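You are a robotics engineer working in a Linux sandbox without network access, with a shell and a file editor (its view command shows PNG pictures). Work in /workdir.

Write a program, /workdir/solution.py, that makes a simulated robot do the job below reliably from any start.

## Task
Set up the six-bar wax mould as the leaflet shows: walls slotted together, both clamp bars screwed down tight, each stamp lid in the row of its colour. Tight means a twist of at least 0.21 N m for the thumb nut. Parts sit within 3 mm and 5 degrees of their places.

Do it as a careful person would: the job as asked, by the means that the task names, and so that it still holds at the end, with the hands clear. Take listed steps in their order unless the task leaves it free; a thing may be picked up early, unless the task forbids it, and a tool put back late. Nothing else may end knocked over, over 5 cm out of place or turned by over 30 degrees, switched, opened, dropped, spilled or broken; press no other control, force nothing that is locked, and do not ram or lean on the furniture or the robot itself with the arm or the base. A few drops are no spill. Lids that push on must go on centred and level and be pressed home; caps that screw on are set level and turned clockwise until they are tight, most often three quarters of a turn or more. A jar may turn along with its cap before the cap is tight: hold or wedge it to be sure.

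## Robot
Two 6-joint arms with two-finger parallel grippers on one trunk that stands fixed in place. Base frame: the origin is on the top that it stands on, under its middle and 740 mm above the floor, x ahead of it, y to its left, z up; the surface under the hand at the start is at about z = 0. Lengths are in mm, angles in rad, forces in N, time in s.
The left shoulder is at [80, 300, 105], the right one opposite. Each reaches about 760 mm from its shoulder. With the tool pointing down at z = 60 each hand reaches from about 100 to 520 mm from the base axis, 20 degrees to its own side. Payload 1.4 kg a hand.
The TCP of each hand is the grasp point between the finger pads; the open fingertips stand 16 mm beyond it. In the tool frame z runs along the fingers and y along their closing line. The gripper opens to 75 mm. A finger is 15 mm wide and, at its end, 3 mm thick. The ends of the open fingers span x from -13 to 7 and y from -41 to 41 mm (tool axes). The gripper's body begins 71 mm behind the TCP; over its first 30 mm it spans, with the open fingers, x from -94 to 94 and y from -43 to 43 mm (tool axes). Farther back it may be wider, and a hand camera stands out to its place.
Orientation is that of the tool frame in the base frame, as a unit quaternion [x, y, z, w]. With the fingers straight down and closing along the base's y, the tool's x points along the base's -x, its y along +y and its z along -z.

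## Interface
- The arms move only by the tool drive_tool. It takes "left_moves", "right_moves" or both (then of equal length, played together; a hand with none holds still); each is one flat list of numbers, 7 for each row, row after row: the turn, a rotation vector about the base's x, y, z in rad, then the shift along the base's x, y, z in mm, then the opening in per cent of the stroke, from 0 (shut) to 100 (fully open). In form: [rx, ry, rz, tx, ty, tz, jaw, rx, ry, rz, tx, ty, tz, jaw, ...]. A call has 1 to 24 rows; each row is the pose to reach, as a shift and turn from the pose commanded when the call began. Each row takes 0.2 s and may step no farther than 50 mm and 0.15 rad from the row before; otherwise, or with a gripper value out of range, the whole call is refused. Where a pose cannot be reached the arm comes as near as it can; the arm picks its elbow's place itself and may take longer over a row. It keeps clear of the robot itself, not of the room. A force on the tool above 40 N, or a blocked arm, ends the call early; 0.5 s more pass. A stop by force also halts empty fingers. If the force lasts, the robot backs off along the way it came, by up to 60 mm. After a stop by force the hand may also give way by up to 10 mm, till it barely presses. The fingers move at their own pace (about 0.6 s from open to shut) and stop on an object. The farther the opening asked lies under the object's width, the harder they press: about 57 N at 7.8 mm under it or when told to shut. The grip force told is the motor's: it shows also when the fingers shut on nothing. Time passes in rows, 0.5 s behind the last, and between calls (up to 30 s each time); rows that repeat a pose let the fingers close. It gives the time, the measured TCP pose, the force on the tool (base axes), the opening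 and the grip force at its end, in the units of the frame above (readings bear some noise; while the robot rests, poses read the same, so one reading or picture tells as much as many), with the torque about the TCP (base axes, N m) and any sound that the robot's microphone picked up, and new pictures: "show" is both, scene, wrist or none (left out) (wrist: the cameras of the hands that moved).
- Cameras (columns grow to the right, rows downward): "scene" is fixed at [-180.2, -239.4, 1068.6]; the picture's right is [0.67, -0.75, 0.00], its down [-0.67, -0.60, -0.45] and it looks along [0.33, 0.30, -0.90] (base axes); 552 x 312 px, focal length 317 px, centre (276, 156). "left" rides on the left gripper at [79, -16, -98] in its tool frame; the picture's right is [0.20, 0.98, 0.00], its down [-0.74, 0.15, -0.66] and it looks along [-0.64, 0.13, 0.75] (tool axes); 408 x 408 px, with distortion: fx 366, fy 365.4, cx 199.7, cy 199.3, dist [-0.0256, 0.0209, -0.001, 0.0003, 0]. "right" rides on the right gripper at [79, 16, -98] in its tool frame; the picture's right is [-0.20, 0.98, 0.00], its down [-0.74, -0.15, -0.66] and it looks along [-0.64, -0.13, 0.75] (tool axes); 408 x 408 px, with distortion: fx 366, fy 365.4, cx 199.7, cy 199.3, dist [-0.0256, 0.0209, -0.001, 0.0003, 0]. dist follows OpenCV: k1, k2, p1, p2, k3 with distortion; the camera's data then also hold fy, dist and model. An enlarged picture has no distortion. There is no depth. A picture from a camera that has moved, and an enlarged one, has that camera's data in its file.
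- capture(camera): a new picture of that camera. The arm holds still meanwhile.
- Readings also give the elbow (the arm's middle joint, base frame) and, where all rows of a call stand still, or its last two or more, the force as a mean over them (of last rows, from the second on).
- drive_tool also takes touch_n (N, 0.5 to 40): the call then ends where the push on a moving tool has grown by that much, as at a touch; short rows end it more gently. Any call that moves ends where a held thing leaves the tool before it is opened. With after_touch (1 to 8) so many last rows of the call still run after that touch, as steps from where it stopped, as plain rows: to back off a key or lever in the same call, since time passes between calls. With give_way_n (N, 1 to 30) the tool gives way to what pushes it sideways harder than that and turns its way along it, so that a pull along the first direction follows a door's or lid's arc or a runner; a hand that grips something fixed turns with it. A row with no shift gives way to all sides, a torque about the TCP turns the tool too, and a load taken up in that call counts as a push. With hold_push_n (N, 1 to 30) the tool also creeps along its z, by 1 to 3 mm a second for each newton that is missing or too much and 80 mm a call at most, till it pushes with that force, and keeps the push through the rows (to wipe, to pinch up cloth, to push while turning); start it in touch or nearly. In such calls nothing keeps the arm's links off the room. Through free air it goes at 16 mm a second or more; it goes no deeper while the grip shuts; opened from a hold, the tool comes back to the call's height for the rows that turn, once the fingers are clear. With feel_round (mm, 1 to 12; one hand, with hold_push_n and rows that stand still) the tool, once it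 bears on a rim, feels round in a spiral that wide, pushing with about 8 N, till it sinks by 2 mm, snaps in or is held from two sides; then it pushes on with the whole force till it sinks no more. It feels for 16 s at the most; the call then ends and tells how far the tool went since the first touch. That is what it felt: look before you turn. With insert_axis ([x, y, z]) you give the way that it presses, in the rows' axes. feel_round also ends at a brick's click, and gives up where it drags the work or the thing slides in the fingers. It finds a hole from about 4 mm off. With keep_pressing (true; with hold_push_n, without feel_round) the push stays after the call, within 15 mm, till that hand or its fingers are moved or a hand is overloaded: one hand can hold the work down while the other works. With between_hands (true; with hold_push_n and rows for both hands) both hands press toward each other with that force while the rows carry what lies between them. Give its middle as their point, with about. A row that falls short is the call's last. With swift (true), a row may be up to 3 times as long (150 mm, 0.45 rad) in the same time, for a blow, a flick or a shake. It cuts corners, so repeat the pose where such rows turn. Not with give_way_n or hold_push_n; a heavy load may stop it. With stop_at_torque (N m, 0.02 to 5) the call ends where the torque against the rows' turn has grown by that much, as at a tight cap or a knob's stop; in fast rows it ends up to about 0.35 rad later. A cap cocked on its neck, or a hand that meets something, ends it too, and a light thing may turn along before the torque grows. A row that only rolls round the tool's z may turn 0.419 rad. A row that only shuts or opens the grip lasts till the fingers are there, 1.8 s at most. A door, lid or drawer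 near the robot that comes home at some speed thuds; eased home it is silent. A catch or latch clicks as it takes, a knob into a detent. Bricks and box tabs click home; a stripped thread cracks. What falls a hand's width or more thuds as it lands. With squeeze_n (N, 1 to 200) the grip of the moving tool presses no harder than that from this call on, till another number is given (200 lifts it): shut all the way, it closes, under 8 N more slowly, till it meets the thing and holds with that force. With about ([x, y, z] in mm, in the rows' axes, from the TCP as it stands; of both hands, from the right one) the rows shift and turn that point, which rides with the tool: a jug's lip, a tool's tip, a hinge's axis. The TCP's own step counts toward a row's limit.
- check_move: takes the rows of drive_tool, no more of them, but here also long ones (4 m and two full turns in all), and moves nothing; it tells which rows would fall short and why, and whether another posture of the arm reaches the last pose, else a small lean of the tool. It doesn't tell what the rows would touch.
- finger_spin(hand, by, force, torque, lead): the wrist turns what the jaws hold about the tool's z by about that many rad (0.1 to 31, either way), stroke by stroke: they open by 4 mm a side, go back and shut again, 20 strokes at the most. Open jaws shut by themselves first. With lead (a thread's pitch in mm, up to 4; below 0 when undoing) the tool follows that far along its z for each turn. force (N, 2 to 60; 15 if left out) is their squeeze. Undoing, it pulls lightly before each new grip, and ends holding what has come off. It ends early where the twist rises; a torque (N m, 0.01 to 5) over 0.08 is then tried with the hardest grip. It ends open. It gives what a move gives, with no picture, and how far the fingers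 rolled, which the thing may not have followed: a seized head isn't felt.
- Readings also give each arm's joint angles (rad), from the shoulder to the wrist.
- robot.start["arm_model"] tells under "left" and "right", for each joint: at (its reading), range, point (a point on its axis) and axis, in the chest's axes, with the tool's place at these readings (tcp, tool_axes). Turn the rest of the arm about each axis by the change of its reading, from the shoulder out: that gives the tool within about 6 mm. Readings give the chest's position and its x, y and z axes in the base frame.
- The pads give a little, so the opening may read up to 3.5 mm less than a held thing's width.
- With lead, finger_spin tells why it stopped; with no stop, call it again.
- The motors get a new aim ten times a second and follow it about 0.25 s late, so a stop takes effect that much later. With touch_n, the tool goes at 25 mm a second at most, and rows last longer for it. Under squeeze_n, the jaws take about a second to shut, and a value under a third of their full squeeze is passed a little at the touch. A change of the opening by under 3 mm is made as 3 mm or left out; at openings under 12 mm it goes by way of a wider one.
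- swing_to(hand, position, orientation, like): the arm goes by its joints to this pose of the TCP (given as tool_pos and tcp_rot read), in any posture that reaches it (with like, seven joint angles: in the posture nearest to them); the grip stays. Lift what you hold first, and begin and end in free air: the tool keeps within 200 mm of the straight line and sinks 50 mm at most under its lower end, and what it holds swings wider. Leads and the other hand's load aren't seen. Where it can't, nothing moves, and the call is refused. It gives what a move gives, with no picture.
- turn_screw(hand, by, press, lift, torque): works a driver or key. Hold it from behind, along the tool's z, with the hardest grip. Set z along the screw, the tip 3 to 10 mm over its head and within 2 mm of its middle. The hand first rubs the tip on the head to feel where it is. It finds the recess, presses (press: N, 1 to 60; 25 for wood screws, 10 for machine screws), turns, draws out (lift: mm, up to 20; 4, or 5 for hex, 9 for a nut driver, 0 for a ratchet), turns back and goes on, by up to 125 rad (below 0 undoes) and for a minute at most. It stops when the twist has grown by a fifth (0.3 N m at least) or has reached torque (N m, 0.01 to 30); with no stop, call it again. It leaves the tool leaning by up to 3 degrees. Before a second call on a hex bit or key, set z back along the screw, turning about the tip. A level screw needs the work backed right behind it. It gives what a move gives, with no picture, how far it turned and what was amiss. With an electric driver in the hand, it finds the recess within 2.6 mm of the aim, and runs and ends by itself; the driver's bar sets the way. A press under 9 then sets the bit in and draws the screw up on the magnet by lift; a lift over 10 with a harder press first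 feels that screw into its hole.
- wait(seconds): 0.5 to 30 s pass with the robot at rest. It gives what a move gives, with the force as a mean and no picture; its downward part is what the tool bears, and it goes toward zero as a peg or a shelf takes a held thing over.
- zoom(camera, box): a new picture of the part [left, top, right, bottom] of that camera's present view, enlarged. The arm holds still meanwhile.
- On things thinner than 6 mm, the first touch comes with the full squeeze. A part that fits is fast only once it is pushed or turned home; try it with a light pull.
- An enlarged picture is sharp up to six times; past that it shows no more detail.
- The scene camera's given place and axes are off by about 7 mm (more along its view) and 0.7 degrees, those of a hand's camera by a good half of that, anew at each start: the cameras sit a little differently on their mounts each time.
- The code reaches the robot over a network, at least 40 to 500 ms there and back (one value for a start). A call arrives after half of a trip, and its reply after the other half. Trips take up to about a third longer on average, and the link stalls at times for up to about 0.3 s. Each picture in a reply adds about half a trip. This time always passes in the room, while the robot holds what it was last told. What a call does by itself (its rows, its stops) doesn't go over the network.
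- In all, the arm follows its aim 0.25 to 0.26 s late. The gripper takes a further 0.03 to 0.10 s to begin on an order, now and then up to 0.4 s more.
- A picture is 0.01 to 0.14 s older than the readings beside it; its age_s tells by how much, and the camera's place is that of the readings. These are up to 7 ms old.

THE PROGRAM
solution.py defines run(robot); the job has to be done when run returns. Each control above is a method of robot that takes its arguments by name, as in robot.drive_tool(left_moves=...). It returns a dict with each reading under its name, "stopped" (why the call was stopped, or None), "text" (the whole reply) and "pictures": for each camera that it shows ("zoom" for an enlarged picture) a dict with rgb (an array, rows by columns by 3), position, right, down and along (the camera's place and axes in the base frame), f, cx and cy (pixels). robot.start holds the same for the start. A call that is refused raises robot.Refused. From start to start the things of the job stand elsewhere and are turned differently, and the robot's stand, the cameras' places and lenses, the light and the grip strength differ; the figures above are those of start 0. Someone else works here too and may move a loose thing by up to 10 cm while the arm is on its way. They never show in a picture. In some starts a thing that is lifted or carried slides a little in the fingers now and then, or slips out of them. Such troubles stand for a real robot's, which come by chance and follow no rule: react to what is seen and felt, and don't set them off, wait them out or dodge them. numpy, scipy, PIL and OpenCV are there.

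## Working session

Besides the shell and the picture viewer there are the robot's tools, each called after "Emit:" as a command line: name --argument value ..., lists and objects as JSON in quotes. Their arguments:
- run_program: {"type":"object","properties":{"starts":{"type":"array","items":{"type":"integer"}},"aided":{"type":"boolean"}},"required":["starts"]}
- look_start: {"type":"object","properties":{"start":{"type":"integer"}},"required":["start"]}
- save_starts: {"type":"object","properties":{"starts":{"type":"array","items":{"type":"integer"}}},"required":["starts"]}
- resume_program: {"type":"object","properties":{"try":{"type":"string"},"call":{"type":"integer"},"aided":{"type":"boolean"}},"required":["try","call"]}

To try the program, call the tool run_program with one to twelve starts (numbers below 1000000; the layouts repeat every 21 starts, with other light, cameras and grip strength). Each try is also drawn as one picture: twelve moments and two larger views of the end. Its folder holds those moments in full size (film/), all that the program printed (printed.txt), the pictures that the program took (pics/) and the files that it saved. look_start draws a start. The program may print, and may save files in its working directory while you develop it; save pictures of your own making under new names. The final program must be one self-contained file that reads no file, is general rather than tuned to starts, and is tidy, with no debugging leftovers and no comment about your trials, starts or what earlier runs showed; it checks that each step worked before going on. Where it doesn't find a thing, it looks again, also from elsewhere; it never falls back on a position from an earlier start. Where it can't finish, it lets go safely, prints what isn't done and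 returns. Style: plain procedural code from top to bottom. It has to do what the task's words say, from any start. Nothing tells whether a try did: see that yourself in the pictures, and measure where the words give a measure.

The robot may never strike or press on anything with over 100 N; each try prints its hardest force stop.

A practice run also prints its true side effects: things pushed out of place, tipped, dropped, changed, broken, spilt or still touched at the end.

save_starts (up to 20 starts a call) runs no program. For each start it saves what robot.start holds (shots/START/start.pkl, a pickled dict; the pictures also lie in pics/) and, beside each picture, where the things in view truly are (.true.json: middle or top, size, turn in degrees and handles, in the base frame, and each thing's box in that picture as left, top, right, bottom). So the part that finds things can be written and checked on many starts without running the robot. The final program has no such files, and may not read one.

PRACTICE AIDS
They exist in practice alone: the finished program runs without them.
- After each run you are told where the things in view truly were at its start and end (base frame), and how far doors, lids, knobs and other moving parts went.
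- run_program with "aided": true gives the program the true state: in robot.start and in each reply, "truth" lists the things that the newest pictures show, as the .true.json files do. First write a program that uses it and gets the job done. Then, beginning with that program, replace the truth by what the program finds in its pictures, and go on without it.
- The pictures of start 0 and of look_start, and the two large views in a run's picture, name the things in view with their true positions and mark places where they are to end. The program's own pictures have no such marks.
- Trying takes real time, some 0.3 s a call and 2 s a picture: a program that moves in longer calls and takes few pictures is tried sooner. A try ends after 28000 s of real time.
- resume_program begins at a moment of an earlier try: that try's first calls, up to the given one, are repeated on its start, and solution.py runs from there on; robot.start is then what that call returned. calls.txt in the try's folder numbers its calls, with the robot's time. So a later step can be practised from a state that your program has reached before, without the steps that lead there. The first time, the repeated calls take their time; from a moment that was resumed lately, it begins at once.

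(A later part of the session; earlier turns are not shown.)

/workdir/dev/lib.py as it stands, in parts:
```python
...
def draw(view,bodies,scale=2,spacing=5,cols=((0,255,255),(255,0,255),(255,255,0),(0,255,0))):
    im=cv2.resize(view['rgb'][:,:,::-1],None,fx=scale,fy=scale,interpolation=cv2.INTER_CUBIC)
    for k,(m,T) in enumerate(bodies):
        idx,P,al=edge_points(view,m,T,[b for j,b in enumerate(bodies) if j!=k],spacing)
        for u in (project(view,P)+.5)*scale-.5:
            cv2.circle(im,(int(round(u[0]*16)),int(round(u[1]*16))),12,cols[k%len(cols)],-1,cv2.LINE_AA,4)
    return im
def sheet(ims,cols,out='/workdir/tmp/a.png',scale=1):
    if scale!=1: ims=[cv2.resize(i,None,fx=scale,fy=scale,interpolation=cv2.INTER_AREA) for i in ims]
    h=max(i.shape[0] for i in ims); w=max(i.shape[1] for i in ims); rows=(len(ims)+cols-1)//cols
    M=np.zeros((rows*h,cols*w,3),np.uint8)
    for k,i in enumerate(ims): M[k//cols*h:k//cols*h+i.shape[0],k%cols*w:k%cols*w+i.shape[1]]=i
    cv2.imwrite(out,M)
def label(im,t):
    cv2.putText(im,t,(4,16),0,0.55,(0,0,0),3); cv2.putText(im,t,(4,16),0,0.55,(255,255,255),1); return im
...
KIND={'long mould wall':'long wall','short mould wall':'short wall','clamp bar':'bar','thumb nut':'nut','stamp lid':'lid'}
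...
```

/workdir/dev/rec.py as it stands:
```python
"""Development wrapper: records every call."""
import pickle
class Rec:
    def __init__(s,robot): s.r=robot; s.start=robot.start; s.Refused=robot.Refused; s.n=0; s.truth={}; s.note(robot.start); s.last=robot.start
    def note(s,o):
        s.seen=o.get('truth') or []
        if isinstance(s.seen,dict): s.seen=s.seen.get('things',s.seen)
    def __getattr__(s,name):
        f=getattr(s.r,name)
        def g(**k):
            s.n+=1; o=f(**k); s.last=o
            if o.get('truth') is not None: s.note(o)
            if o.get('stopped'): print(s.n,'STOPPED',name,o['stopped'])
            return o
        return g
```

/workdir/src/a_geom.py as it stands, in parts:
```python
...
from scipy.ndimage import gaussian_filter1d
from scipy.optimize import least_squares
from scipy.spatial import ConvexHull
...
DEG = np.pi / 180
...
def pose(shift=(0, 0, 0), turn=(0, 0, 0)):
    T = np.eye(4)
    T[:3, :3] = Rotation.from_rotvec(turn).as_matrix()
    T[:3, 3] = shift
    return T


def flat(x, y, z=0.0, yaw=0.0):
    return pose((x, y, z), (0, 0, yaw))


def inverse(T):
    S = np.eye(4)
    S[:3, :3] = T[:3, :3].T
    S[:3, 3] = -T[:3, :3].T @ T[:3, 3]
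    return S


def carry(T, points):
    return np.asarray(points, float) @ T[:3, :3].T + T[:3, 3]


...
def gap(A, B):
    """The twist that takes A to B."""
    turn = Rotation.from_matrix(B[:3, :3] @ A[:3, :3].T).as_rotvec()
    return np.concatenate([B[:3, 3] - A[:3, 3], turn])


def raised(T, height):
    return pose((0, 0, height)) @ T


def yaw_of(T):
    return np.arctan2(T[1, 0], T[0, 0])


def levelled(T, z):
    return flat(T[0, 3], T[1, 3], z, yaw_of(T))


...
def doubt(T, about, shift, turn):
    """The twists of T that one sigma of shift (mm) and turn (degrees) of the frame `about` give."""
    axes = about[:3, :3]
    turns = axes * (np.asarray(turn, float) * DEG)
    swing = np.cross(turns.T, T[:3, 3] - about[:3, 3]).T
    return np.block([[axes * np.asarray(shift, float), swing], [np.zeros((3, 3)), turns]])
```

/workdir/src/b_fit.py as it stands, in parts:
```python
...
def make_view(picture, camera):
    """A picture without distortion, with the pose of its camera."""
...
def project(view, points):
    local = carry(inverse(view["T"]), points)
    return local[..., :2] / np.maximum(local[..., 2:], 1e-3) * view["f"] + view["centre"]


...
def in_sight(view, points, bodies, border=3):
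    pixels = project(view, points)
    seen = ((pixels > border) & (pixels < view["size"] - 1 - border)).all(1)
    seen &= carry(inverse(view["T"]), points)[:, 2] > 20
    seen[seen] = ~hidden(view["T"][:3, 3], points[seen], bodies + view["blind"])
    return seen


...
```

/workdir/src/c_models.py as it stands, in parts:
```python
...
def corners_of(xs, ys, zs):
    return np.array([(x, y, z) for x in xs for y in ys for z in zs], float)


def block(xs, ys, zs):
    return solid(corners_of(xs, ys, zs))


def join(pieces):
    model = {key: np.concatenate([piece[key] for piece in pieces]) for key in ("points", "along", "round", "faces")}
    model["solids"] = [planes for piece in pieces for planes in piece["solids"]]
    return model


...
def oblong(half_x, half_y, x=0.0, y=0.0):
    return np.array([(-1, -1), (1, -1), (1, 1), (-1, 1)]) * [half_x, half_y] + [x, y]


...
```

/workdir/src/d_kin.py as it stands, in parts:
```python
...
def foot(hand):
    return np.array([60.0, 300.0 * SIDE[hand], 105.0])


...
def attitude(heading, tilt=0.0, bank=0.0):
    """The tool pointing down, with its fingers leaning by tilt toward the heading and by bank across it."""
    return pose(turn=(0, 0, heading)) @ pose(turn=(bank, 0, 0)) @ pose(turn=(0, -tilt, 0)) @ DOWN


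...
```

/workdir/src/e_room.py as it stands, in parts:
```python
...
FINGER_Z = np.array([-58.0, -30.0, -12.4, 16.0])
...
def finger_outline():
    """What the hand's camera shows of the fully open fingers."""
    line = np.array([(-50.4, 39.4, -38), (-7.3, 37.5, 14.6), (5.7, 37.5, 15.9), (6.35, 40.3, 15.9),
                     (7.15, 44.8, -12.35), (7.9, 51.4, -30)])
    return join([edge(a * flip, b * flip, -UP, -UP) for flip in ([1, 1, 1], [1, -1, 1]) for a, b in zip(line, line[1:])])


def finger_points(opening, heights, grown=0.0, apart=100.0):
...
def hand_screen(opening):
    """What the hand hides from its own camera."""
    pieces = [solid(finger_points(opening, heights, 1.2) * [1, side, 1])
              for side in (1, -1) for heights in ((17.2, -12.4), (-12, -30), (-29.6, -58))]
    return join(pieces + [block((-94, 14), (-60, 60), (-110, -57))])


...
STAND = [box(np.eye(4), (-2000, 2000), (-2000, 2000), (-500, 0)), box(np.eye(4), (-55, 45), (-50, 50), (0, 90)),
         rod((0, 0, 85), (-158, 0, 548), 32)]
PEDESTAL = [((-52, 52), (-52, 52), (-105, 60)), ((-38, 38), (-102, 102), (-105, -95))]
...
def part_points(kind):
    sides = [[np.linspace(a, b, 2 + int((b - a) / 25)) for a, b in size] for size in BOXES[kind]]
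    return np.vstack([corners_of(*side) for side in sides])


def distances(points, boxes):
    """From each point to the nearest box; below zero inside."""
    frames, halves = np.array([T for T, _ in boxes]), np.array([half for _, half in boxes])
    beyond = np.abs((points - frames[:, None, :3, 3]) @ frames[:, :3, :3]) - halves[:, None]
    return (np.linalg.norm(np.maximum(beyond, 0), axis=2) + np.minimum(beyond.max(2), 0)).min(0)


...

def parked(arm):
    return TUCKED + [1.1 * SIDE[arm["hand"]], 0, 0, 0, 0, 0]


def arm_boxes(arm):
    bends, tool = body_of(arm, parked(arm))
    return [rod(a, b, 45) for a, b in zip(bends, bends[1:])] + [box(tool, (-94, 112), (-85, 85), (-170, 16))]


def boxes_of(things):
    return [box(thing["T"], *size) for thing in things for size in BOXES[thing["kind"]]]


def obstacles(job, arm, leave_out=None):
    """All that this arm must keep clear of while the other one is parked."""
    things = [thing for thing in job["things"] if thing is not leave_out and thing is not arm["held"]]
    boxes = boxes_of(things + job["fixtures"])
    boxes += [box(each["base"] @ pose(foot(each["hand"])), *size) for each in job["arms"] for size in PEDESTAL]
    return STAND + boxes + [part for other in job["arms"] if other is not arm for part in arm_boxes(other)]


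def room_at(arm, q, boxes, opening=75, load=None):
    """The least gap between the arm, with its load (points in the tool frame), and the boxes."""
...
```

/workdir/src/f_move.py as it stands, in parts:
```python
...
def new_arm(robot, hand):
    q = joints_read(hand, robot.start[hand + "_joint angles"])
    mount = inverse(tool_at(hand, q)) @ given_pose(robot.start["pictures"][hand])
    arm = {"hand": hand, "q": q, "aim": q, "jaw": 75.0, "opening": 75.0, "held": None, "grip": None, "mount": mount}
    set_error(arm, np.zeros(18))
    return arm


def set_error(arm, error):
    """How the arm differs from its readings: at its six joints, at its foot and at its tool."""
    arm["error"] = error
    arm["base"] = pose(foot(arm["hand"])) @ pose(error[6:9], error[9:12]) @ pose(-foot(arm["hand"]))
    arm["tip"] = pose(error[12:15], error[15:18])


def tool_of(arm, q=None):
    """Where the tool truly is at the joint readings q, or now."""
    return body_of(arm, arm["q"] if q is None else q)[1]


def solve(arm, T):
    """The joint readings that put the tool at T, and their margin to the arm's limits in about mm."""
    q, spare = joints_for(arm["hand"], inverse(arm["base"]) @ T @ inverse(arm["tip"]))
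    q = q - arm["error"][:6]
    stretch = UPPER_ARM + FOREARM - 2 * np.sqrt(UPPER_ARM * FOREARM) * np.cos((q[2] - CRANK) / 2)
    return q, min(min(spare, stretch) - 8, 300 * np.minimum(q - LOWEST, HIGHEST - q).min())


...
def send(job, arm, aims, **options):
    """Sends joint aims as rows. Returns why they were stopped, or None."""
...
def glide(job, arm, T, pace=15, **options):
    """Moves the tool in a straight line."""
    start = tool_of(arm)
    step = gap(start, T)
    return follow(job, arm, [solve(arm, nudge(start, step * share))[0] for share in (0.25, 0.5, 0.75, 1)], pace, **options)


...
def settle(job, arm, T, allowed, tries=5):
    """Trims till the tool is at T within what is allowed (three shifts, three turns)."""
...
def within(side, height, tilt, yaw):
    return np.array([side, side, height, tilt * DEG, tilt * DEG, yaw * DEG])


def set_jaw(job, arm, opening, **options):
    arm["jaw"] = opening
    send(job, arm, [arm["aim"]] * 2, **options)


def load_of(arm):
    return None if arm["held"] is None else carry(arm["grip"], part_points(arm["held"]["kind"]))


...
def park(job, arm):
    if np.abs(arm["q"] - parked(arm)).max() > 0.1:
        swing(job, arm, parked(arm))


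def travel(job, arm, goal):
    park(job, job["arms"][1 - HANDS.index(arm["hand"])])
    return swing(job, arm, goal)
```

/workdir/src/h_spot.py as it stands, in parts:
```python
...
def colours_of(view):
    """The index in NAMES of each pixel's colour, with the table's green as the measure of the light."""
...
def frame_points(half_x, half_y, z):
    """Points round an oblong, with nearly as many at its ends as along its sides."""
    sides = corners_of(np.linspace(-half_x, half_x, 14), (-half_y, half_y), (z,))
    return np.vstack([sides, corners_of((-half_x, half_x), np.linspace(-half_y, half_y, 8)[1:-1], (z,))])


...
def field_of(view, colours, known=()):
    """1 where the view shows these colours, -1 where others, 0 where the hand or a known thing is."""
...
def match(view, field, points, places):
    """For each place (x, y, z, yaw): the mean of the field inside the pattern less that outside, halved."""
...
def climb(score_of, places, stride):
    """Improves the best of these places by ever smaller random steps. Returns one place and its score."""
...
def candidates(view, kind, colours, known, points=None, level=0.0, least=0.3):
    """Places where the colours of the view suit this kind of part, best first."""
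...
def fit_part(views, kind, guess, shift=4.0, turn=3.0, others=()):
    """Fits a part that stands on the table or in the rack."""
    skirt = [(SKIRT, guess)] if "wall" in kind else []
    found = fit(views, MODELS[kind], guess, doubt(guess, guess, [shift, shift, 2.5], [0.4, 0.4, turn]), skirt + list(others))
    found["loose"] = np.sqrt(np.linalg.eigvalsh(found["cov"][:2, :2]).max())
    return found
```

```bash
cd /workdir; cat > src/g_sight.py <<'E'


# ---------------------------------------------------------------- looking, and learning the arms' errors

ARM_DOUBT = np.array([0.5 * DEG] * 3 + [2.5 * DEG] * 3 + [10, 10, 6] + [0.6 * DEG] * 3 + [1, 1, 2] + [0.4 * DEG] * 3)
FINGERS = finger_outline()


def hang(view):
    """Puts the view's camera, and what rides with it, where the arm's errors as now known say it was."""
    view["tool"] = tool_of(view["arm"], view["q"])
    view["T"] = view["tool"] @ view["arm"]["mount"]
    view["blind"] = [(model, view["tool"] @ T) for model, T in view["riders"]]
    return view


def look(job, arm):
    note(job, job["robot"].wait(seconds=0.5))
    view = make_view(job["robot"].capture(camera=arm["hand"])["pictures"][arm["hand"]], None)
    view.update(arm=arm, q=arm["q"], riders=[(hand_screen(round(arm["opening"])), np.eye(4))])
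    if arm["held"] is not None:
        view["riders"].append((MODELS[arm["held"]["kind"]], arm["grip"]))
    return hang(view)


def closer(job, view, points):
    """An enlarged picture round these points, from where `view` was taken."""
    pixels = np.clip(project(view, points), 0, view["size"])
    side = np.clip(np.ptp(pixels, axis=0).max() + 24, 90, view["size"].min())
    corner = np.clip((pixels.min(0) + pixels.max(0) - side) / 2, 0, view["size"] - side)
    box = [int(number) for number in (*corner, *(corner + side))]
    picture = job["robot"].zoom(camera=view["arm"]["hand"], box=box)["pictures"]["zoom"]
    return dict(make_view(picture, view["T"]), blind=view["blind"])


def find_mount(job, arm):
    """Places the camera on the hand by where it shows the open fingers."""
    picture = job["robot"].capture(camera=arm["hand"])["pictures"][arm["hand"]]
    found = fit([make_view(picture, arm["mount"])], FINGERS, np.eye(4), doubt(np.eye(4), arm["mount"], [4] * 3, [0.25] * 3))
    if found["met"] > 0.88:
        arm["mount"] = inverse(found["T"]) @ arm["mount"]
    return found["met"] > 0.88


def believe(job, errors, scatter):
    """Takes these as the plate's place (x, y, yaw) and the two arms' errors, and their covariance."""
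    job["errors"], job["scatter"] = errors, (scatter + scatter.T) / 2
    job["plate"] = flat(*errors[:2], 0, errors[2])
    for arm, error in zip(job["arms"], errors[3:].reshape(2, -1)):
        set_error(arm, error)


def plate_seen(view, errors):
    """Where the plate would seem to be in this view, if the errors were these."""
    arm = dict(view["arm"])
    set_error(arm, errors[3:].reshape(2, -1)[HANDS.index(arm["hand"])])
    return view["tool"] @ inverse(tool_of(arm, view["q"])) @ flat(errors[0], errors[1], 0, errors[2])


def sight_mould(job, view, others=()):
    """Fits the mould in the view and takes one Kalman step. Returns where the mould seems to be, or None."""
    errors, plate = job["errors"], job["plate"]
    scatter = job["scatter"] + np.diag(np.concatenate([np.zeros(3), ARM_DOUBT, ARM_DOUBT]) / 100) ** 2
    effect = np.column_stack([gap(plate, plate_seen(view, errors + step)) / 1e-5 for step in np.eye(len(errors)) * 1e-5])
    stray = doubt(plate, view["tool"], [1.0] * 3, [0.25] * 3)
    found = fit([view], job["mould"], plate, np.hstack([effect @ np.linalg.cholesky(scatter), stray]), others)
    if found["met"] < 0.7 or found["count"] < 100:
        return None
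    gain = scatter @ effect.T @ np.linalg.inv(effect @ scatter @ effect.T + stray @ stray.T + 4 * found["cov"])
    believe(job, errors + gain @ gap(plate, found["T"]), scatter - gain @ effect @ scatter)
    seen = inverse(view["T"]) @ found["T"]
    return hang(view)["T"] @ seen


def viewpoints(job, arm, target, distances, steepest=90):
    """Free joint angles from which the camera shows the target between the fingers, steep views first."""
    options = []
    for distance, slope, bearing, roll in product(distances, (90, 75, 60, 45), range(0, 360, 30), range(-120, 121, 30)):
        if slope <= steepest and (slope < 90 or roll == 0):
            camera = pose(target) @ attitude(bearing * DEG, (90 - slope) * DEG) @ pose(turn=(0, 0, (90 + roll) * DEG))
            camera = camera @ pose((0, 0, -distance), (-0.15, 0, 0))
            q, spare = solve(arm, camera @ inverse(arm["mount"]))
            if spare > 0:
                cost = (90 - slope) / 25 + abs(distance - distances[0]) / 50 + 0.3 * np.abs(q - arm["q"]).sum()
                options.append((cost, q))
    boxes = obstacles(job, arm)
    for _, q in sorted(options, key=lambda option: option[0]):
        if room_at(arm, q, boxes, arm["opening"], load_of(arm)) > 45:
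            yield q


def view_of(job, arm, target, distances=(380, 330, 280)):
    """Goes to where the camera shows the target, and looks. None if there is no such place."""
    for q in islice(viewpoints(job, arm, target, distances), 2):
        if travel(job, arm, q):
            return look(job, arm)
    return None
E
cat > src/i_survey.py <<'E'


# ---------------------------------------------------------------- taking stock of the bench

SURE = {"long wall": (0.8, 0.3), "short wall": (0.8, 0.45), "bar": (0.85, 0.5), "nut": (0.72, 0.72), "lid": (0.8, 0.5)}
LEVELS = {"long wall": 4.0, "short wall": 2.0}


def furnish(job, leaflets):
    fixtures = [("plate", job["plate"]), ("room", job["plate"])] + [("leaflet", T @ LEANING) for T in leaflets]
    job["fixtures"] = [{"kind": kind, "T": T} for kind, T in fixtures]


def suppose(job, plate):
    """Starts afresh from this place of the plate, with all that lies behind it fenced off."""
    errors = np.concatenate([plate[:2, 3], [yaw_of(plate)], np.zeros(2 * len(ARM_DOUBT))])
    believe(job, errors, np.diag(np.concatenate([[20, 20, 2 * DEG], ARM_DOUBT, ARM_DOUBT]) ** 2))
    furnish(job, [flat(plate[0, 3] + 130, y) for y in (-400, 0, 400)])


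def learn_arm(job, arm):
    """Looks at the plate from three sides. Returns the views that showed it."""
    views = (view_of(job, arm, carry(job["plate"], (x, y, 0))) for x, y in ((0, 0), (-30, 50), (20, -80)))
    return [view for view in views if view is not None and sight_mould(job, view) is not None]


def find_plate(job):
    """Looks over the bench till a view shows the plate. Returns close views of it."""
    for x, y in ((350, 130), (350, -100), (350, 330), (250, 0), (450, 100), (350, -330)):
        arm = job["arms"][0 if y >= 0 else 1]
        suppose(job, flat(300, 0))
        view = view_of(job, arm, (x, y, 0), (520, 450, 380))
        for guess, _ in [] if view is None else list(candidates(view, "plate", LOOKS["plate"][0], []))[:2]:
            suppose(job, guess)
            views = [] if sight_mould(job, hang(view)) is None else learn_arm(job, arm)
            if len(views) >= 2:
                return views + learn_arm(job, job["arms"][1 if y >= 0 else 0])
    return []


def rounds(job, arm, rings):
    """Places on rings about the arm's foot, as far as they are on the bench."""
    for radius, first, last, step in rings:
        for bearing in np.arange(first, last, step) * DEG * SIDE[arm["hand"]]:
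            target = foot(arm["hand"]) * [1, 1, 0] + radius * np.array([np.cos(bearing), np.sin(bearing), 0])
            x, y, _ = carry(inverse(job["plate"]), target)
            if -500 < x < 380 and abs(y) < 720:
                yield arm, target


def tour(job, rings):
    return [stop for arm in job["arms"][::-1] for stop in rounds(job, arm, rings)]


def lacking(job):
    """The kinds and colours of which not all parts have a known place."""
    have = [(thing["kind"], thing["colours"]) for thing in job["things"]]
    return [(kind, colours) for kind, count in STOCK.items() for colours in LOOKS[kind]
            if have.count((kind, colours)) < count // len(LOOKS[kind])]


def suits(view, thing, T, known=()):
    """How well the view's colours suit the thing at T."""
    field = field_of(view, thing["colours"], known)
    return match(view, field, PATTERNS[thing["kind"]], np.array([[*T[:3, 3], yaw_of(T)]]))[0]


def sightings(job, view):
    """The lacking parts that the view shows for sure, each with a measure of how well."""
    known = job["things"] + job["fixtures"][:1]
    for kind, colours in lacking(job):
        least_met, least_suit = SURE[kind]
        for guess, _ in candidates(view, kind, colours, known, level=LEVELS.get(kind, 0), least=0.85 * least_suit):
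            found = fit_part([view], kind, guess)
            thing = {"kind": kind, "colours": colours, "T": levelled(found["T"], max(found["T"][2, 3], 0)), "set": False}
            suit = suits(view, thing, found["T"], known)
            if found["met"] > least_met and suit > least_suit:
                yield found["met"] + suit - found["loose"] / 4, thing


def take_stock(job, views):
    seen = [sighting for view in views for sighting in sightings(job, hang(view))]
    for _, thing in sorted(seen, key=lambda sighting: -sighting[0]):
        core = carry(thing["T"], part_points(thing["kind"]) * [0.8, 0.2, 0.5])
        if (thing["kind"], thing["colours"]) in lacking(job):
            if distances(core, boxes_of(job["things"] + job["fixtures"][:1])).min() > 6:
                job["things"].append(thing)


def search(job, stops):
    """Looks from one stop after another till no part is lacking."""
    for arm, target in stops:
        if lacking(job):
            view = view_of(job, arm, target)
            take_stock(job, [] if view is None else [view])
    return not lacking(job)


def find_leaflet(job, views):
    fields = [field_of(view, LOOKS["leaflet"][0], job["things"] + job["fixtures"][:1]) for view in views]
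    places = np.random.default_rng(0).uniform([110, -300, 0, -0.2], [300, 300, 0, 0.2], (1500, 4)) + [*job["plate"][:3, 3], 0]
    place, score = climb(lambda tried: sum(match(view, field, PATTERNS["leaflet"], tried) for view, field in zip(views, fields)),
                         places, [15, 40, 0, 0.05])
    if score > 0.4:
        furnish(job, [flat(*place)])


def read_labels(job, views):
    """The colours of the lids that the labels ask for, row by row."""
    votes = np.zeros((len(ROWS), len(LOOKS["lid"])))
    for view, (row, y), (column, colours) in product(views, enumerate(ROWS), enumerate(LOOKS["lid"])):
        points = carry(job["plate"], frame_points(5, 30, PLATE_TOP) + [LABEL_X, y, 0])
        pixels = np.rint(project(view, points[in_sight(view, points, [])])).astype(int)
        votes[row, column] += np.isin(NAMES[colours_of(view)[pixels[:, 1], pixels[:, 0]]], colours).sum()
    return [LOOKS["lid"][column] for column in linear_sum_assignment(-votes)[1]]


def survey(job):
    """Finds the plate, the leaflet and all parts. Returns what it did not find."""
    for arm in job["arms"]:
        if not find_mount(job, arm):
            park(job, arm)
            find_mount(job, arm)
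    views = find_plate(job)
    if not views:
        return "the plate"
    for arm, target in tour(job, ((460, -48, 100, 24), (230, 135, -136, -45))):
        view = view_of(job, arm, target)
        if view is not None:
            sight_mould(job, view)
            views.append(view)
    furnish(job, [flat(job["plate"][0, 3] + 130, y) for y in (-400, 0, 400)])
    take_stock(job, views)
    find_leaflet(job, views)
    job["rows"], job["views"] = read_labels(job, views), views
    search(job, tour(job, ((580, -40, 100, 20), (350, 150, -150, -30), (130, -150, 160, 60))))
    return ", ".join(kind for kind, _ in lacking(job))
E
sed -i 's/from scipy.optimize import least_squares/from scipy.optimize import linear_sum_assignment/' src/a_geom.py
cat >> dev/lib.py <<'E'
def new_job(robot):
    job={'robot':robot,'arms':[new_arm(robot,h) for h in HANDS],'mould':MODELS['plate'],'things':[]}
    suppose(job,flat(300,0)); return job
def save(job,name=None):
    j={k:v for k,v in job.items() if k!='robot'}
    j['views']=[{k:x for k,x in v.items() if k not in('tone',)} for v in job.get('views',[])]
    pickle.dump(j,open(name or 'ck_%d.pkl'%job['robot'].n,'wb'))
def load(path,robot):
    job=pickle.load(open(path,'rb')); job['robot']=robot; return job
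def truth_report(job,truth):
    out=[]
    for t in truth:
        k=KIND.get(t['name'])
        if not k: continue
        c=[np.linalg.norm(x['T'][:2,3]-t['centre'][:2]) for x in job['things'] if x['kind']==k]
        out.append(min(c) if c else 999)
    return np.round(out)
E
cat > solution.py <<'E'
import sys; sys.path.insert(0,'/workdir/dev')
from lib import *
from rec import Rec
import time
def run(robot):
    robot=Rec(robot); t0=time.time()
    job=new_job(robot)
    miss=survey(job)
    print('missing:',miss,'calls',robot.n,'t %.0f'%(time.time()-t0),'plate',job['plate'][:2,3],'leaf',len(job['fixtures']),job['fixtures'][-1]['T'][:2,3],[r[0] for r in job.get('rows',[])])
    save(job); print(robot.n)
    import pickle; pickle.dump([(t['kind'],t['colours'][0],t['T']) for t in job['things']],open('things.pkl','wb'))
E
```

```text
(no output)
```

Emit:
run_program --starts '[11,0,18,17]' --aided true

```text
start 11: the program ran to its end; ended at 287 s after 172 calls; force stops 0; side effects: none; picture: runs/014_start11/film.png
truly, at the start (base frame, mm): long mould wall middle [376.0, 212.0, 21.0], turned 0.0 degrees; long mould wall middle [376.0, 248.0, 21.0], turned 0.0 degrees; long mould wall middle [376.0, 284.0, 21.0], turned 0.0 degrees; short mould wall middle [346.0, 503.0, 14.0], turned -144.0 degrees; short mould wall middle [376.0, 356.0, 18.0], turned 0.0 degrees; short mould wall middle [376.0, 392.0, 18.0], turned 0.0 degrees; short mould wall middle [376.0, 428.0, 18.0], turned 0.0 degrees; clamp bar middle [109.0, 67.0, 6.0], turned -98.0 degrees; clamp bar middle [221.0, -10.0, 6.0], turned -103.0 degrees; stamp lid middle [498.0, -257.0, 16.0], turned -98.0 degrees; stamp lid middle [244.0, -432.0, 16.0], turned 156.0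 degrees; stamp lid middle [486.0, -500.0, 16.0], turned -20.0 degrees; stamp lid middle [254.0, -243.0, 16.0], turned 14.0 degrees; stamp lid middle [407.0, -236.0, 16.0], turned -82.0 degrees; stamp lid middle [368.0, -369.0, 16.0], turned -42.0 degrees; thumb nut middle [116.0, -184.0, 9.0], turned 134.0 degrees
truly, at the end (base frame, mm): long mould wall middle [376.0, 212.0, 21.0], turned 0.0 degrees; long mould wall middle [376.0, 248.0, 21.0], turned 0.0 degrees; long mould wall middle [376.0, 284.0, 21.0], turned 0.0 degrees; short mould wall middle [346.0, 503.0, 14.0], turned -144.0 degrees; short mould wall middle [376.0, 356.0, 18.0], turned 0.0 degrees; short mould wall middle [376.0, 392.0, 18.0], turned 0.0 degrees; short mould wall middle [376.0, 428.0, 18.0], turned 0.0 degrees; clamp bar middle [109.0, 67.0, 6.0], turned -98.0 degrees; clamp bar middle [221.0, -10.0, 6.0], turned -103.0 degrees; stamp lid middle [498.0, -257.0, 16.0], turned -98.0 degrees; stamp lid middle [244.0, -432.0, 16.0], turned 156.0 degrees; stamp lid middle [486.0, -500.0, 16.0], turned -20.0 degrees; stamp lid middle [254.0, -243.0, 16.0], turned 14.0 degrees; stamp lid middle [407.0, -236.0, 16.0], turned -82.0 degrees; stamp lid middle [368.0, -369.0, 16.0], turned -42.0 degrees; thumb nut middle [116.0, -184.0, 9.0], turned 134.0 degrees
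missing:  calls 172 t 117 plate [395.71   3.62] leaf 3 [555.59  74.9 ] ['orange', 'green', 'blue']
172

start 0: the program ran to its end; ended at 244 s after 163 calls; force stops 0; side effects: none; picture: runs/014_start0/film.png
truly, at the start (base frame, mm): long mould wall middle [376.0, 412.0, 21.0], turned 0.0 degrees; long mould wall middle [376.0, 448.0, 21.0], turned 0.0 degrees; long mould wall middle [376.0, 484.0, 21.0], turned 0.0 degrees; short mould wall middle [195.0, 479.0, 14.0], turned 90.0 degrees; short mould wall middle [524.0, 248.0, 14.0], turned -86.0 degrees; short mould wall middle [376.0, 592.0, 18.0], turned 0.0 degrees; short mould wall middle [425.0, 728.0, 14.0], turned -38.0 degrees; clamp bar middle [207.0, 194.0, 6.0], turned -92.0 degrees; clamp bar middle [254.0, 187.0, 6.0], turned -90.0 degrees; stamp lid middle [465.0, -47.0, 16.0], turned -87.0 degrees; stamp lid middle [120.0, 108.0, 16.0], turned -74.0 degrees; stamp lid middle [308.0, -273.0, 16.0], turned 102.0 degrees; stamp lid middle [71.0, -137.0, 16.0], turned -152.0 degrees; stamp lid middle [339.0, -57.0, 16.0], turned -62.0 degrees; stamp lid middle [576.0, -173.0, 16.0], turned -131.0 degrees; thumb nut middle [417.0, -143.0, 9.0], turned 167.0 degrees
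truly, at the end (base frame, mm): long mould wall middle [376.0, 412.0, 21.0], turned 0.0 degrees; long mould wall middle [376.0, 448.0, 21.0], turned 0.0 degrees; long mould wall middle [376.0, 484.0, 21.0], turned 0.0 degrees; short mould wall middle [195.0, 479.0, 14.0], turned 90.0 degrees; short mould wall middle [524.0, 248.0, 14.0], turned -86.0 degrees; short mould wall middle [376.0, 592.0, 18.0], turned 0.0 degrees; short mould wall middle [425.0, 728.0, 14.0], turned -38.0 degrees; clamp bar middle [207.0, 194.0, 6.0], turned -92.0 degrees; clamp bar middle [254.0, 187.0, 6.0], turned -90.0 degrees; stamp lid middle [465.0, -47.0, 16.0], turned -87.0 degrees; stamp lid middle [120.0, 108.0, 16.0], turned -74.0 degrees; stamp lid middle [308.0, -273.0, 16.0], turned 102.0 degrees; stamp lid middle [71.0, -137.0, 16.0], turned -152.0 degrees; stamp lid middle [339.0, -57.0, 16.0], turned -62.0 degrees; stamp lid middle [576.0, -173.0, 16.0], turned -131.0 degrees; thumb nut middle [417.0, -143.0, 9.0], turned 167.0 degrees
missing:  calls 163 t 102 plate [393.52 197.94] leaf 3 [548.92 114.99] ['orange', 'green', 'blue']
163

start 18: the program ran to its end; ended at 262 s after 160 calls; force stops 0; side effects: none; picture: runs/014_start18/film.png
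truly, at the start (base frame, mm): long mould wall middle [376.0, 512.0, 21.0], turned 0.0 degrees; long mould wall middle [376.0, 548.0, 21.0], turned 0.0 degrees; long mould wall middle [376.0, 584.0, 21.0], turned 0.0 degrees; short mould wall middle [376.0, 620.0, 18.0], turned 0.0 degrees; short mould wall middle [464.0, 842.0, 14.0], turned 131.0 degrees; short mould wall middle [376.0, 692.0, 18.0], turned 0.0 degrees; short mould wall middle [376.0, 728.0, 18.0], turned 0.0 degrees; clamp bar middle [126.0, 467.0, 6.0], turned -175.0 degrees; clamp bar middle [254.0, 237.0, 6.0], turned 95.0 degrees; stamp lid middle [511.0, -16.0, 16.0], turned 6.0 degrees; stamp lid middle [231.0, -161.0, 16.0], turned -156.0 degrees; stamp lid middle [353.0, -154.0, 16.0], turned -73.0 degrees; stamp lid middle [230.0, -13.0, 16.0], turned -38.0 degrees; stamp lid middle [134.0, 126.0, 16.0], turned -109.0 degrees; stamp lid middle [644.0, -59.0, 16.0], turned 139.0 degrees; thumb nut middle [339.0, 25.0, 9.0], turned 130.0 degrees
truly, at the end (base frame, mm): long mould wall middle [376.0, 512.0, 21.0], turned 0.0 degrees; long mould wall middle [376.0, 548.0, 21.0], turned 0.0 degrees; long mould wall middle [376.0, 584.0, 21.0], turned 0.0 degrees; short mould wall middle [376.0, 620.0, 18.0], turned 0.0 degrees; short mould wall middle [464.0, 842.0, 14.0], turned 131.0 degrees; short mould wall middle [376.0, 692.0, 18.0], turned 0.0 degrees; short mould wall middle [376.0, 728.0, 18.0], turned 0.0 degrees; clamp bar middle [126.0, 467.0, 6.0], turned -175.0 degrees; clamp bar middle [254.0, 237.0, 6.0], turned 95.0 degrees; stamp lid middle [511.0, -16.0, 16.0], turned 6.0 degrees; stamp lid middle [231.0, -161.0, 16.0], turned -156.0 degrees; stamp lid middle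 [353.0, -154.0, 16.0], turned -73.0 degrees; stamp lid middle [230.0, -13.0, 16.0], turned -38.0 degrees; stamp lid middle [134.0, 126.0, 16.0], turned -109.0 degrees; stamp lid middle [644.0, -59.0, 16.0], turned 139.0 degrees; thumb nut middle [147.0, 308.0, 9.0], turned -126.0 degrees
missing: short wall calls 160 t 103 plate [387.46 300.99] leaf 3 [534.75 313.34] ['orange', 'green', 'blue']
160

start 17: the program ran to its end; ended at 376 s after 193 calls; force stops 0; side effects: none; picture: runs/014_start17/film.png
truly, at the start (base frame, mm): long mould wall middle [276.0, 212.0, 21.0], turned 0.0 degrees; long mould wall middle [276.0, 248.0, 21.0], turned 0.0 degrees; long mould wall middle [276.0, 284.0, 21.0], turned 0.0 degrees; short mould wall middle [276.0, 320.0, 18.0], turned 0.0 degrees; short mould wall middle [276.0, 356.0, 18.0], turned 0.0 degrees; short mould wall middle [276.0, 392.0, 18.0], turned 0.0 degrees; short mould wall middle [212.0, 485.0, 14.0], turned 21.0 degrees; clamp bar middle [87.0, -3.0, 6.0], turned -83.0 degrees; clamp bar middle [156.0, 19.0, 6.0], turned -87.0 degrees; stamp lid middle [398.0, -229.0, 16.0], turned -91.0 degrees; stamp lid middle [200.0, -515.0, 16.0], turned -153.0 degrees; stamp lid middle [366.0, -356.0, 16.0], turned -167.0 degrees; stamp lid middle [219.0, -411.0, 16.0], turned -161.0 degrees; stamp lid middle [320.0, -229.0, 16.0], turned -86.0 degrees; stamp lid middle [540.0, -401.0, 16.0], turned 68.0 degrees; thumb nut middle [-2.0, -168.0, 9.0], turned 110.0 degrees
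truly, at the end (base frame, mm): long mould wall middle [276.0, 212.0, 21.0], turned 0.0 degrees; long mould wall middle [276.0, 248.0, 21.0], turned 0.0 degrees; long mould wall middle [276.0, 284.0, 21.0], turned 0.0 degrees; short mould wall middle [276.0, 320.0, 18.0], turned 0.0 degrees; short mould wall middle [276.0, 356.0, 18.0], turned 0.0 degrees; short mould wall middle [276.0, 392.0, 18.0], turned 0.0 degrees; short mould wall middle [212.0, 485.0, 14.0], turned 21.0 degrees; clamp bar middle [87.0, -3.0, 6.0], turned -83.0 degrees; clamp bar middle [156.0, 19.0, 6.0], turned -87.0 degrees; stamp lid middle [398.0, -229.0, 16.0], turned -91.0 degrees; stamp lid middle [200.0, -515.0, 16.0], turned -153.0 degrees; stamp lid middle [366.0, -356.0, 16.0], turned -167.0 degrees; stamp lid middle [219.0, -411.0, 16.0], turned -161.0 degrees; stamp lid middle [320.0, -229.0, 16.0], turned -86.0 degrees; stamp lid middle [540.0, -401.0, 16.0], turned 68.0 degrees; thumb nut middle [-2.0, -168.0, 9.0], turned 110.0 degrees
missing: nut calls 193 t 144 plate [300.25   0.67] leaf 3 [454.17 -29.16] ['orange', 'green', 'blue']
193
```

```bash
cd /workdir; cat >> dev/lib.py <<'E'
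def retone(v):
    v['tone']=40*np.log(cv2.GaussianBlur(v['rgb'].astype(np.float32),(0,0),0.6)+25); return v
def lastck(run):
    import re
    return max(glob.glob(f'/workdir/runs/{run}/ck_*.pkl'),key=lambda f:int(re.findall(r'ck_(\d+)',f)[0]))
E
cat > tmp/t33.py <<'E'
import sys,time; sys.path.insert(0,'dev')
from lib import *
ims=[]
for run,kind in (('014_start18','short wall'),('014_start17','nut')):
    job=load(lastck(run),None); V=[retone(v) for v in job['views']]
    print([(t['T'][:2,3].round().tolist()) for t in job['things'] if t['kind']==kind])
    known=job['things']+job['fixtures'][:1]
    for i,v in enumerate(V):
        for G,sc in candidates(v,kind,LOOKS[kind][0],known,level=LEVELS.get(kind,0),least=0.3 if kind!='nut' else 0.62):
            f=fit_part([v],kind,G); su=suits(v,dict(kind=kind,colours=LOOKS[kind][0]),f['T'],known)
            if su>0.3 and f['met']>.6:
              print(i,G[:2,3].round(),f['T'][:3,3].round(),'sc %.2f suit %.2f met %.2f'%(sc,su,f['met']))
              if len(ims)<12: ims.append(label(draw(v,[(MODELS[kind],f['T'])],scale=1),str(i)))
sheet(ims,4,scale=.8)
E
python3 tmp/t33.py
```

```text
[[359.0, 696.0], [360.0, 623.0], [359.0, 733.0]]
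[[199.0, -305.0]]
7 [689. -25.] [689. -26.   0.] sc 0.78 suit 0.73 met 0.70
7 [702.  11.] [702.   9.  -0.] sc 0.71 suit 0.59 met 0.60
8 [ 504. -199.] [ 501. -207.   -0.] sc 0.87 suit 0.43 met 0.61
```

View /workdir/tmp/a.png

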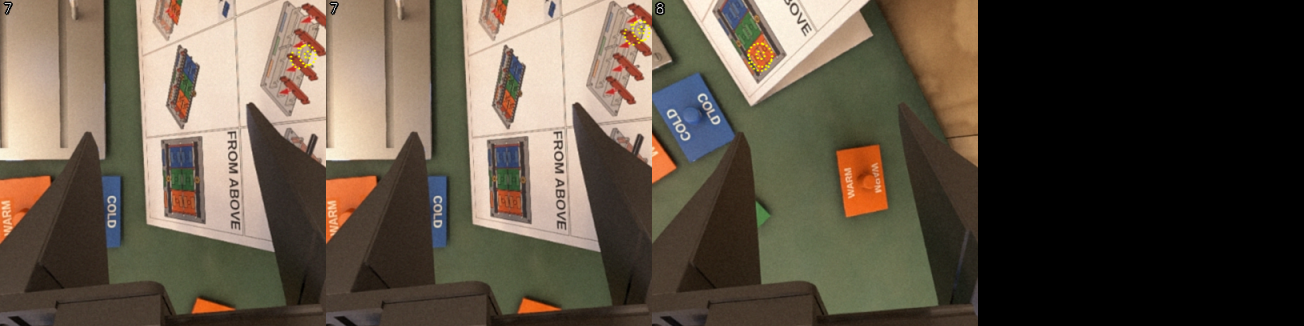

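```bash
cd /workdir; python3 - <<'E'
s=open('src/i_survey.py').read()
a=s.index('def rounds(job'); b=s.index('def lacking(job')
s=s[:a]+'''def shown(job, view, cells, margin):
    """Which cells of the bench the view shows well, with this much around them."""
    screens = [(block(*np.outer(half, (-1, 1))), T) for T, half in robot_boxes(job)[1:]]
    ray = view["T"][:3, 3] - cells
    seen = (np.linalg.norm(ray, axis=1) < 620) & (ray[:, 2] > 0.6 * np.linalg.norm(ray, axis=1))
    for step in oblong(margin, margin):
        seen &= in_sight(view, cells + [*step, 0], screens)
    return seen


def tour(job, views=(), near=None, margin=25):
    """Yields new views till these and `views` have shown all of the bench within reach; `near` comes first."""
    cells = carry(job["plate"], corners_of(np.arange(-470, 340, 40), np.arange(-680, 681, 40), (10,)))
    free = distances(cells, robot_boxes(job)[1:] + boxes_of(job["fixtures"][:1])) > margin
    cells = cells[free & (np.min([np.linalg.norm(cells - foot(hand), axis=1) for hand in HANDS], axis=0) < 740)]
    for view in views:
        cells = cells[~shown(job, view, cells, margin)]
    target = np.array([300.0, -1.0, 0.0]) if near is None else near
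    while len(cells):
        apart = np.linalg.norm(cells[:, None] - cells, axis=2)
        worth = (apart < 130).sum(1) - np.linalg.norm(cells - (target if near is None else near), axis=1) / 12
        worth += 100 * ((cells[:, 1] >= 0) == (target[1] >= 0)) * (near is None)
        index = np.argmax(worth)
        target = cells[index]
        view = view_of(job, job["arms"][0 if target[1] >= 0 else 1], target)
        done = apart[index] < 60
        if view is not None:
            sight_mould(job, view)
            done |= shown(job, view, cells, margin)
            yield view
        cells = cells[~done]


'''+s[b:]
a=s.index('def search(job'); b=s.index('def find_leaflet')
s=s[:a]+'''def search(job, near=None):
    """Looks over the bench till no part is lacking."""
    views = tour(job, near=near, margin=40)
    while lacking(job) and (view := next(views, None)) is not None:
        take_stock(job, [view])
    return not lacking(job)


'''+s[b:]
s=s.replace('''    known = job["things"] + job["fixtures"][:1]
    for kind, colours in lacking(job):''','''    known = job["things"] + [fixture for fixture in job["fixtures"] if fixture["kind"] != "room"]
    for kind, colours in lacking(job):''')
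s=s.replace('''[field_of(view, LOOKS["leaflet"][0], job["things"] + job["fixtures"][:1]) for view in views]''','''[field_of(hang(view), LOOKS["leaflet"][0], job["fixtures"][:1]) for view in views]''')
a=s.index('    for arm, target in tour(job, ((460')
s=s[:a]+'''    views += list(tour(job, views))
    furnish(job, fence(job))
    find_leaflet(job, views)
    take_stock(job, views)
    job["rows"], job["views"] = read_labels(job, views), views
    search(job)
    return ", ".join(kind for kind, _ in lacking(job))
'''
s=s.replace('''def suppose(job, plate):
    """Starts afresh from this place of the plate, with all that lies behind it fenced off."""''','''def fence(job):
    """Stands in for the leaflet till that is found."""
    return [flat(job["plate"][0, 3] + 130, y) for y in (-400, 0, 400)]


def suppose(job, plate):
    """Starts afresh from this place of the plate."""''')
s=s.replace('''    furnish(job, [flat(plate[0, 3] + 130, y) for y in (-400, 0, 400)])''','''    furnish(job, fence(job))''')
open('src/i_survey.py','w').write(s)
s=open('src/e_room.py').read()
s=s.replace('''def obstacles(job''','''def robot_boxes(job):
    return STAND + [box(arm["base"] @ pose(foot(arm["hand"])), *size) for arm in job["arms"] for size in PEDESTAL]


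def obstacles(job''')
s=s.replace('''    boxes = boxes_of(things + job["fixtures"])
    boxes += [box(each["base"] @ pose(foot(each["hand"])), *size) for each in job["arms"] for size in PEDESTAL]
    return STAND + boxes + [part for other in job["arms"] if other is not arm for part in arm_boxes(other)]
''','''    return robot_boxes(job) + boxes_of(things + job["fixtures"]) + arm_boxes(other_arm(job, arm))
''')
s=s.replace('''def parked(arm):''','''def other_arm(job, arm):
    return job["arms"][1 - HANDS.index(arm["hand"])]


def parked(arm):''')
open('src/e_room.py','w').write(s)
s=open('src/f_move.py').read()
s=s.replace('''job["arms"][1 - HANDS.index(arm["hand"])]''','other_arm(job, arm)')
open('src/f_move.py','w').write(s)
s=open('src/g_sight.py').read()
s=s.replace("distances=(380, 330, 280))","distances=(380, 330, 280, 470))")
open('src/g_sight.py','w').write(s)
s=open('src/i_survey.py').read()
s=s.replace('''job["arms"][1 if y >= 0 else 0])''','other_arm(job, arm))')
open('src/i_survey.py','w').write(s)
E
cat > src/j_plan.py <<'E'


# ---------------------------------------------------------------- choosing how to take a part

WIDTHS = {"long wall": 8.0, "short wall": 8.0, "bar": 20.0, "nut": 27.5, "lid": 17.5}
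TIP_HEIGHTS = {"long wall": 12.0, "short wall": 12.0, "bar": 4.5, "nut": 4.0, "lid": 13.5}
GRIP_SPOTS = {"long wall": (0, 12, 25, 65, 80, 100), "short wall": (0, 22, 31.5, 40, 76), "bar": (0, 14, 28, 45, 70)}
PAD = np.array([-1.5, 0.0, 9.0])


@cache
def grasps(kind):
    """Poses of the tool in the part's frame, each with a cost for leaning and for lying off the middle."""
    spots = sorted({sign * spot for spot in GRIP_SPOTS.get(kind, (0,)) for sign in (1, -1)})
    options = []
    for spot, heading, tilt in product(spots, range(0, 360, 180 if kind in GRIP_SPOTS else 15), range(-30, 46, 5)):
        tool = attitude(heading * DEG, tilt * DEG) @ pose(-PAD)
        lowest = carry(tool, finger_points(0, FINGER_Z) * [1, 0, 1])[:, 2].min()
        options.append((pose((spot, 0, TIP_HEIGHTS[kind] - lowest)) @ tool, (tilt / 25) ** 2 + (spot / 50) ** 2))
    return options


def effort(arm, tool, boxes, opening, least):
    """A cost for working with the tool at this pose; infinite where it can't be done."""
    q, spare = solve(arm, tool)
    spare = min(spare - least, solve(arm, raised(tool, 32))[1]) if spare > least else 0
    room = room_at(arm, q, boxes, opening) if spare > 0 else 0
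    return 20 / (spare + 10) + 6 / (min(room, 6) + 1) - 6 / 7 if room > 1.5 else np.inf


def efforts(job, thing, T, gape, least, wanted=None):
    """The effort of each grasp of the thing at T, for each arm."""
    table = np.full((len(HANDS), len(grasps(thing["kind"]))), np.inf)
    for arm, row, asked in zip(job["arms"], table, np.ones_like(table) if wanted is None else wanted):
        boxes = obstacles(job, arm, thing)
        for index in np.flatnonzero(asked):
            row[index] = effort(arm, T @ grasps(thing["kind"])[index][0], boxes, WIDTHS[thing["kind"]] + gape, least)
    return table


def taking(job, thing, T):
    return efforts(job, thing, T, 10, 3) + [cost for _, cost in grasps(thing["kind"])]


def best_move(job, thing, takes, goals, least):
    """The cheapest arm, grasp and goal, given the efforts of taking the thing."""
    totals = np.array([takes + efforts(job, thing, goal, 4, least, np.isfinite(takes)) for goal in goals])
    goal, arm, grasp = np.unravel_index(np.argmin(totals), totals.shape)
    return {"cost": totals.min(), "arm": job["arms"][arm], "grasp": grasps(thing["kind"])[grasp][0], "goal": goals[goal]}


def twins(kind, T):
    """The poses that look the same as T."""
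    return [T @ flat(0, 0, 0, turn) for turn in np.arange(0, 360, 45 if kind == "nut" else 180) * DEG]
E
cat > tmp/t34.py <<'E'
import sys,time,json; sys.path.insert(0,'dev')
from lib import *
base=load(lastck('014_start11'),None)
for s in range(21):
    tr={}
    for n in (s,s+21):
        for f in glob.glob(f'shots/{n}/pics/*.true.json'):
            t=json.load(open(f)); t=t.get('things',t) if isinstance(t,dict) else t
            if n==s:
                for x in t: tr[x['name'],tuple(x['centre'])]=x
    L=max(x['centre'][1] for x in tr.values() if x['name']=='long mould wall'); px=[x['centre'][0] for x in tr.values() if x['name']=='long mould wall'][0]+24; py=round((L-284)/50)*50
    job=dict(base); job['things']=[dict(kind=KIND[x['name']],T=flat(*x['centre'][:2],x['foot_top_z'][0],x['yaw']*DEG)) for x in tr.values()]
    suppose(job,flat(px,py)); furnish(job,[flat(px+160,py+20)])
    out=[]
    for t in job['things']:
        e=taking(job,t,t['T'])
        if e.min()>3: out.append((t['kind'],t['T'][:2,3].tolist(),round(yaw_of(t['T'])/DEG),round(e.min(),1)))
    print(s,(px,py),len(tr),out)
E
time python3 tmp/t34.py
```

```text
0 (400.0, 200) 16 [('short wall', [425.0, 728.0], -38, np.float64(inf))]
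1 (400.0, 0) 16 []
2 (400.0, 200) 16 []
3 (400.0, 200) 16 []
4 (400.0, 0) 16 [('lid', [654.0, -266.0], -112, np.float64(3.8))]
5 (400.0, 0) 16 []
6 (400.0, 0) 16 [('lid', [667.0, -392.0], 141, np.float64(3.5))]
7 (400.0, 0) 16 []
8 (400.0, 200) 16 [('short wall', [397.0, 707.0], 140, np.float64(inf)), ('lid', [646.0, -90.0], -5, np.float64(3.8))]
9 (400.0, 0) 16 []
10 (400.0, 200) 16 [('lid', [673.0, -166.0], -63, np.float64(4.0))]
11 (400.0, 0) 16 []
12 (400.0, 0) 16 []
13 (350.0, 150) 16 []
14 (400.0, 0) 16 []
15 (400.0, 200) 16 []
16 (400.0, 0) 16 []
17 (300.0, 0) 16 []
18 (400.0, 300) 16 [('short wall', [464.0, 842.0], 131, np.float64(inf)), ('lid', [644.0, -59.0], 139, np.float64(4.0))]
19 (400.0, 200) 16 []
20 (400.0, 0) 16 []
real	1m40.312s
user	1m28.783s
sys	0m11.638s
```

```bash
cd /workdir; cat > solution.py <<'E'
import sys; sys.path.insert(0,'/workdir/dev')
from lib import *
from rec import Rec
import time
def run(robot):
    robot=Rec(robot); job=load('/workdir/runs/014_start11/ck_172.pkl',robot); arm=job['arms'][0]
    T=job['plate']@pose((-78,0,50))@attitude(-45*DEG,10*DEG)
    travel(job,arm,solve(arm,raised(T,60))[0])
    for h in (60,35,15):
        v=look(job,arm); P=sight_mould(job,v); T=P@pose((-78,0,50))@attitude(-45*DEG,10*DEG)
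        g=gap(raised(T,h),tool_of(arm)); print(h,g[:3],g[3:]/DEG,gap(job['plate'],P)[:3])
        glide(job,arm,raised(T,{60:35,35:15,15:0}[h]))
    n=robot.n; print(settle(job,arm,T,within(.7,1.5,.7,.7)),robot.n-n); g=gap(T,tool_of(arm)); print(g[:3],g[3:]/DEG)
    set_jaw(job,arm,0); print(arm['opening'])
    q0=arm['q']; log=[]
    for j in range(6):
        for d in (1,2,-1,-2,0):
            aim=q0+np.eye(6)[j]*d*[.02,.025,.025,.04,.04,.025][j]
            send(job,arm,[aim]*3); o=robot.last
            log.append((aim,arm['q'],o['left_wrist_force'],o['left_moment']))
    pickle.dump(log,open('k.pkl','wb'))
    set_jaw(job,arm,40); glide(job,arm,raised(T,60))
E
```

```text
(no output)
```

Emit:
resume_program --try "014_start11" --call 172 --aided true

```text
start 11: the program ran to its end; ended at 350 s after 48 calls; force stops 0; side effects: none; picture: runs/015_start11/film.png
truly, at the start (base frame, mm): long mould wall middle [376.0, 212.0, 21.0], turned 0.0 degrees; long mould wall middle [376.0, 248.0, 21.0], turned 0.0 degrees; long mould wall middle [376.0, 284.0, 21.0], turned 0.0 degrees; short mould wall middle [346.0, 503.0, 14.0], turned -144.0 degrees; short mould wall middle [376.0, 356.0, 18.0], turned 0.0 degrees; short mould wall middle [376.0, 392.0, 18.0], turned 0.0 degrees; short mould wall middle [376.0, 428.0, 18.0], turned 0.0 degrees; clamp bar middle [109.0, 67.0, 6.0], turned -98.0 degrees; clamp bar middle [221.0, -10.0, 6.0], turned -103.0 degrees; stamp lid middle [498.0, -257.0, 16.0], turned -98.0 degrees; stamp lid middle [244.0, -432.0, 16.0], turned 156.0 degrees; stamp lid middle [486.0, -500.0, 16.0], turned -20.0 degrees; stamp lid middle [254.0, -243.0, 16.0], turned 14.0 degrees; stamp lid middle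 [407.0, -236.0, 16.0], turned -82.0 degrees; stamp lid middle [368.0, -369.0, 16.0], turned -42.0 degrees; thumb nut middle [116.0, -184.0, 9.0], turned 134.0 degrees
truly, at the end (base frame, mm): long mould wall middle [376.0, 212.0, 21.0], turned 0.0 degrees; long mould wall middle [376.0, 248.0, 21.0], turned 0.0 degrees; long mould wall middle [376.0, 284.0, 21.0], turned 0.0 degrees; short mould wall middle [346.0, 503.0, 14.0], turned -144.0 degrees; short mould wall middle [376.0, 356.0, 18.0], turned 0.0 degrees; short mould wall middle [376.0, 392.0, 18.0], turned 0.0 degrees; short mould wall middle [376.0, 428.0, 18.0], turned 0.0 degrees; clamp bar middle [109.0, 67.0, 6.0], turned -98.0 degrees; clamp bar middle [221.0, -10.0, 6.0], turned -103.0 degrees; stamp lid middle [498.0, -257.0, 16.0], turned -98.0 degrees; stamp lid middle [244.0, -432.0, 16.0], turned 156.0 degrees; stamp lid middle [486.0, -500.0, 16.0], turned -20.0 degrees; stamp lid middle [254.0, -243.0, 16.0], turned 14.0 degrees; stamp lid middle [407.0, -236.0, 16.0], turned -82.0 degrees; stamp lid middle [368.0, -369.0, 16.0], turned -42.0 degrees; thumb nut middle [116.0, -184.0, 9.0], turned 134.0 degrees
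60 [-0.92 -0.93 -4.98] [ 0.87 -0.31  0.21] [-0.48  0.12  0.7 ]
35 [-0.95 -0.74 -0.68] [ 0.25 -0.28 -0.31] [0.83 1.19 1.38]
15 [ 2.42 -0.23  1.97] [-0.22 -0.19  0.22] [-0.44  0.72  0.13]
True 4
[-0.14  0.61  0.58] [-0.38 -0.17  0.08]
7.5
```

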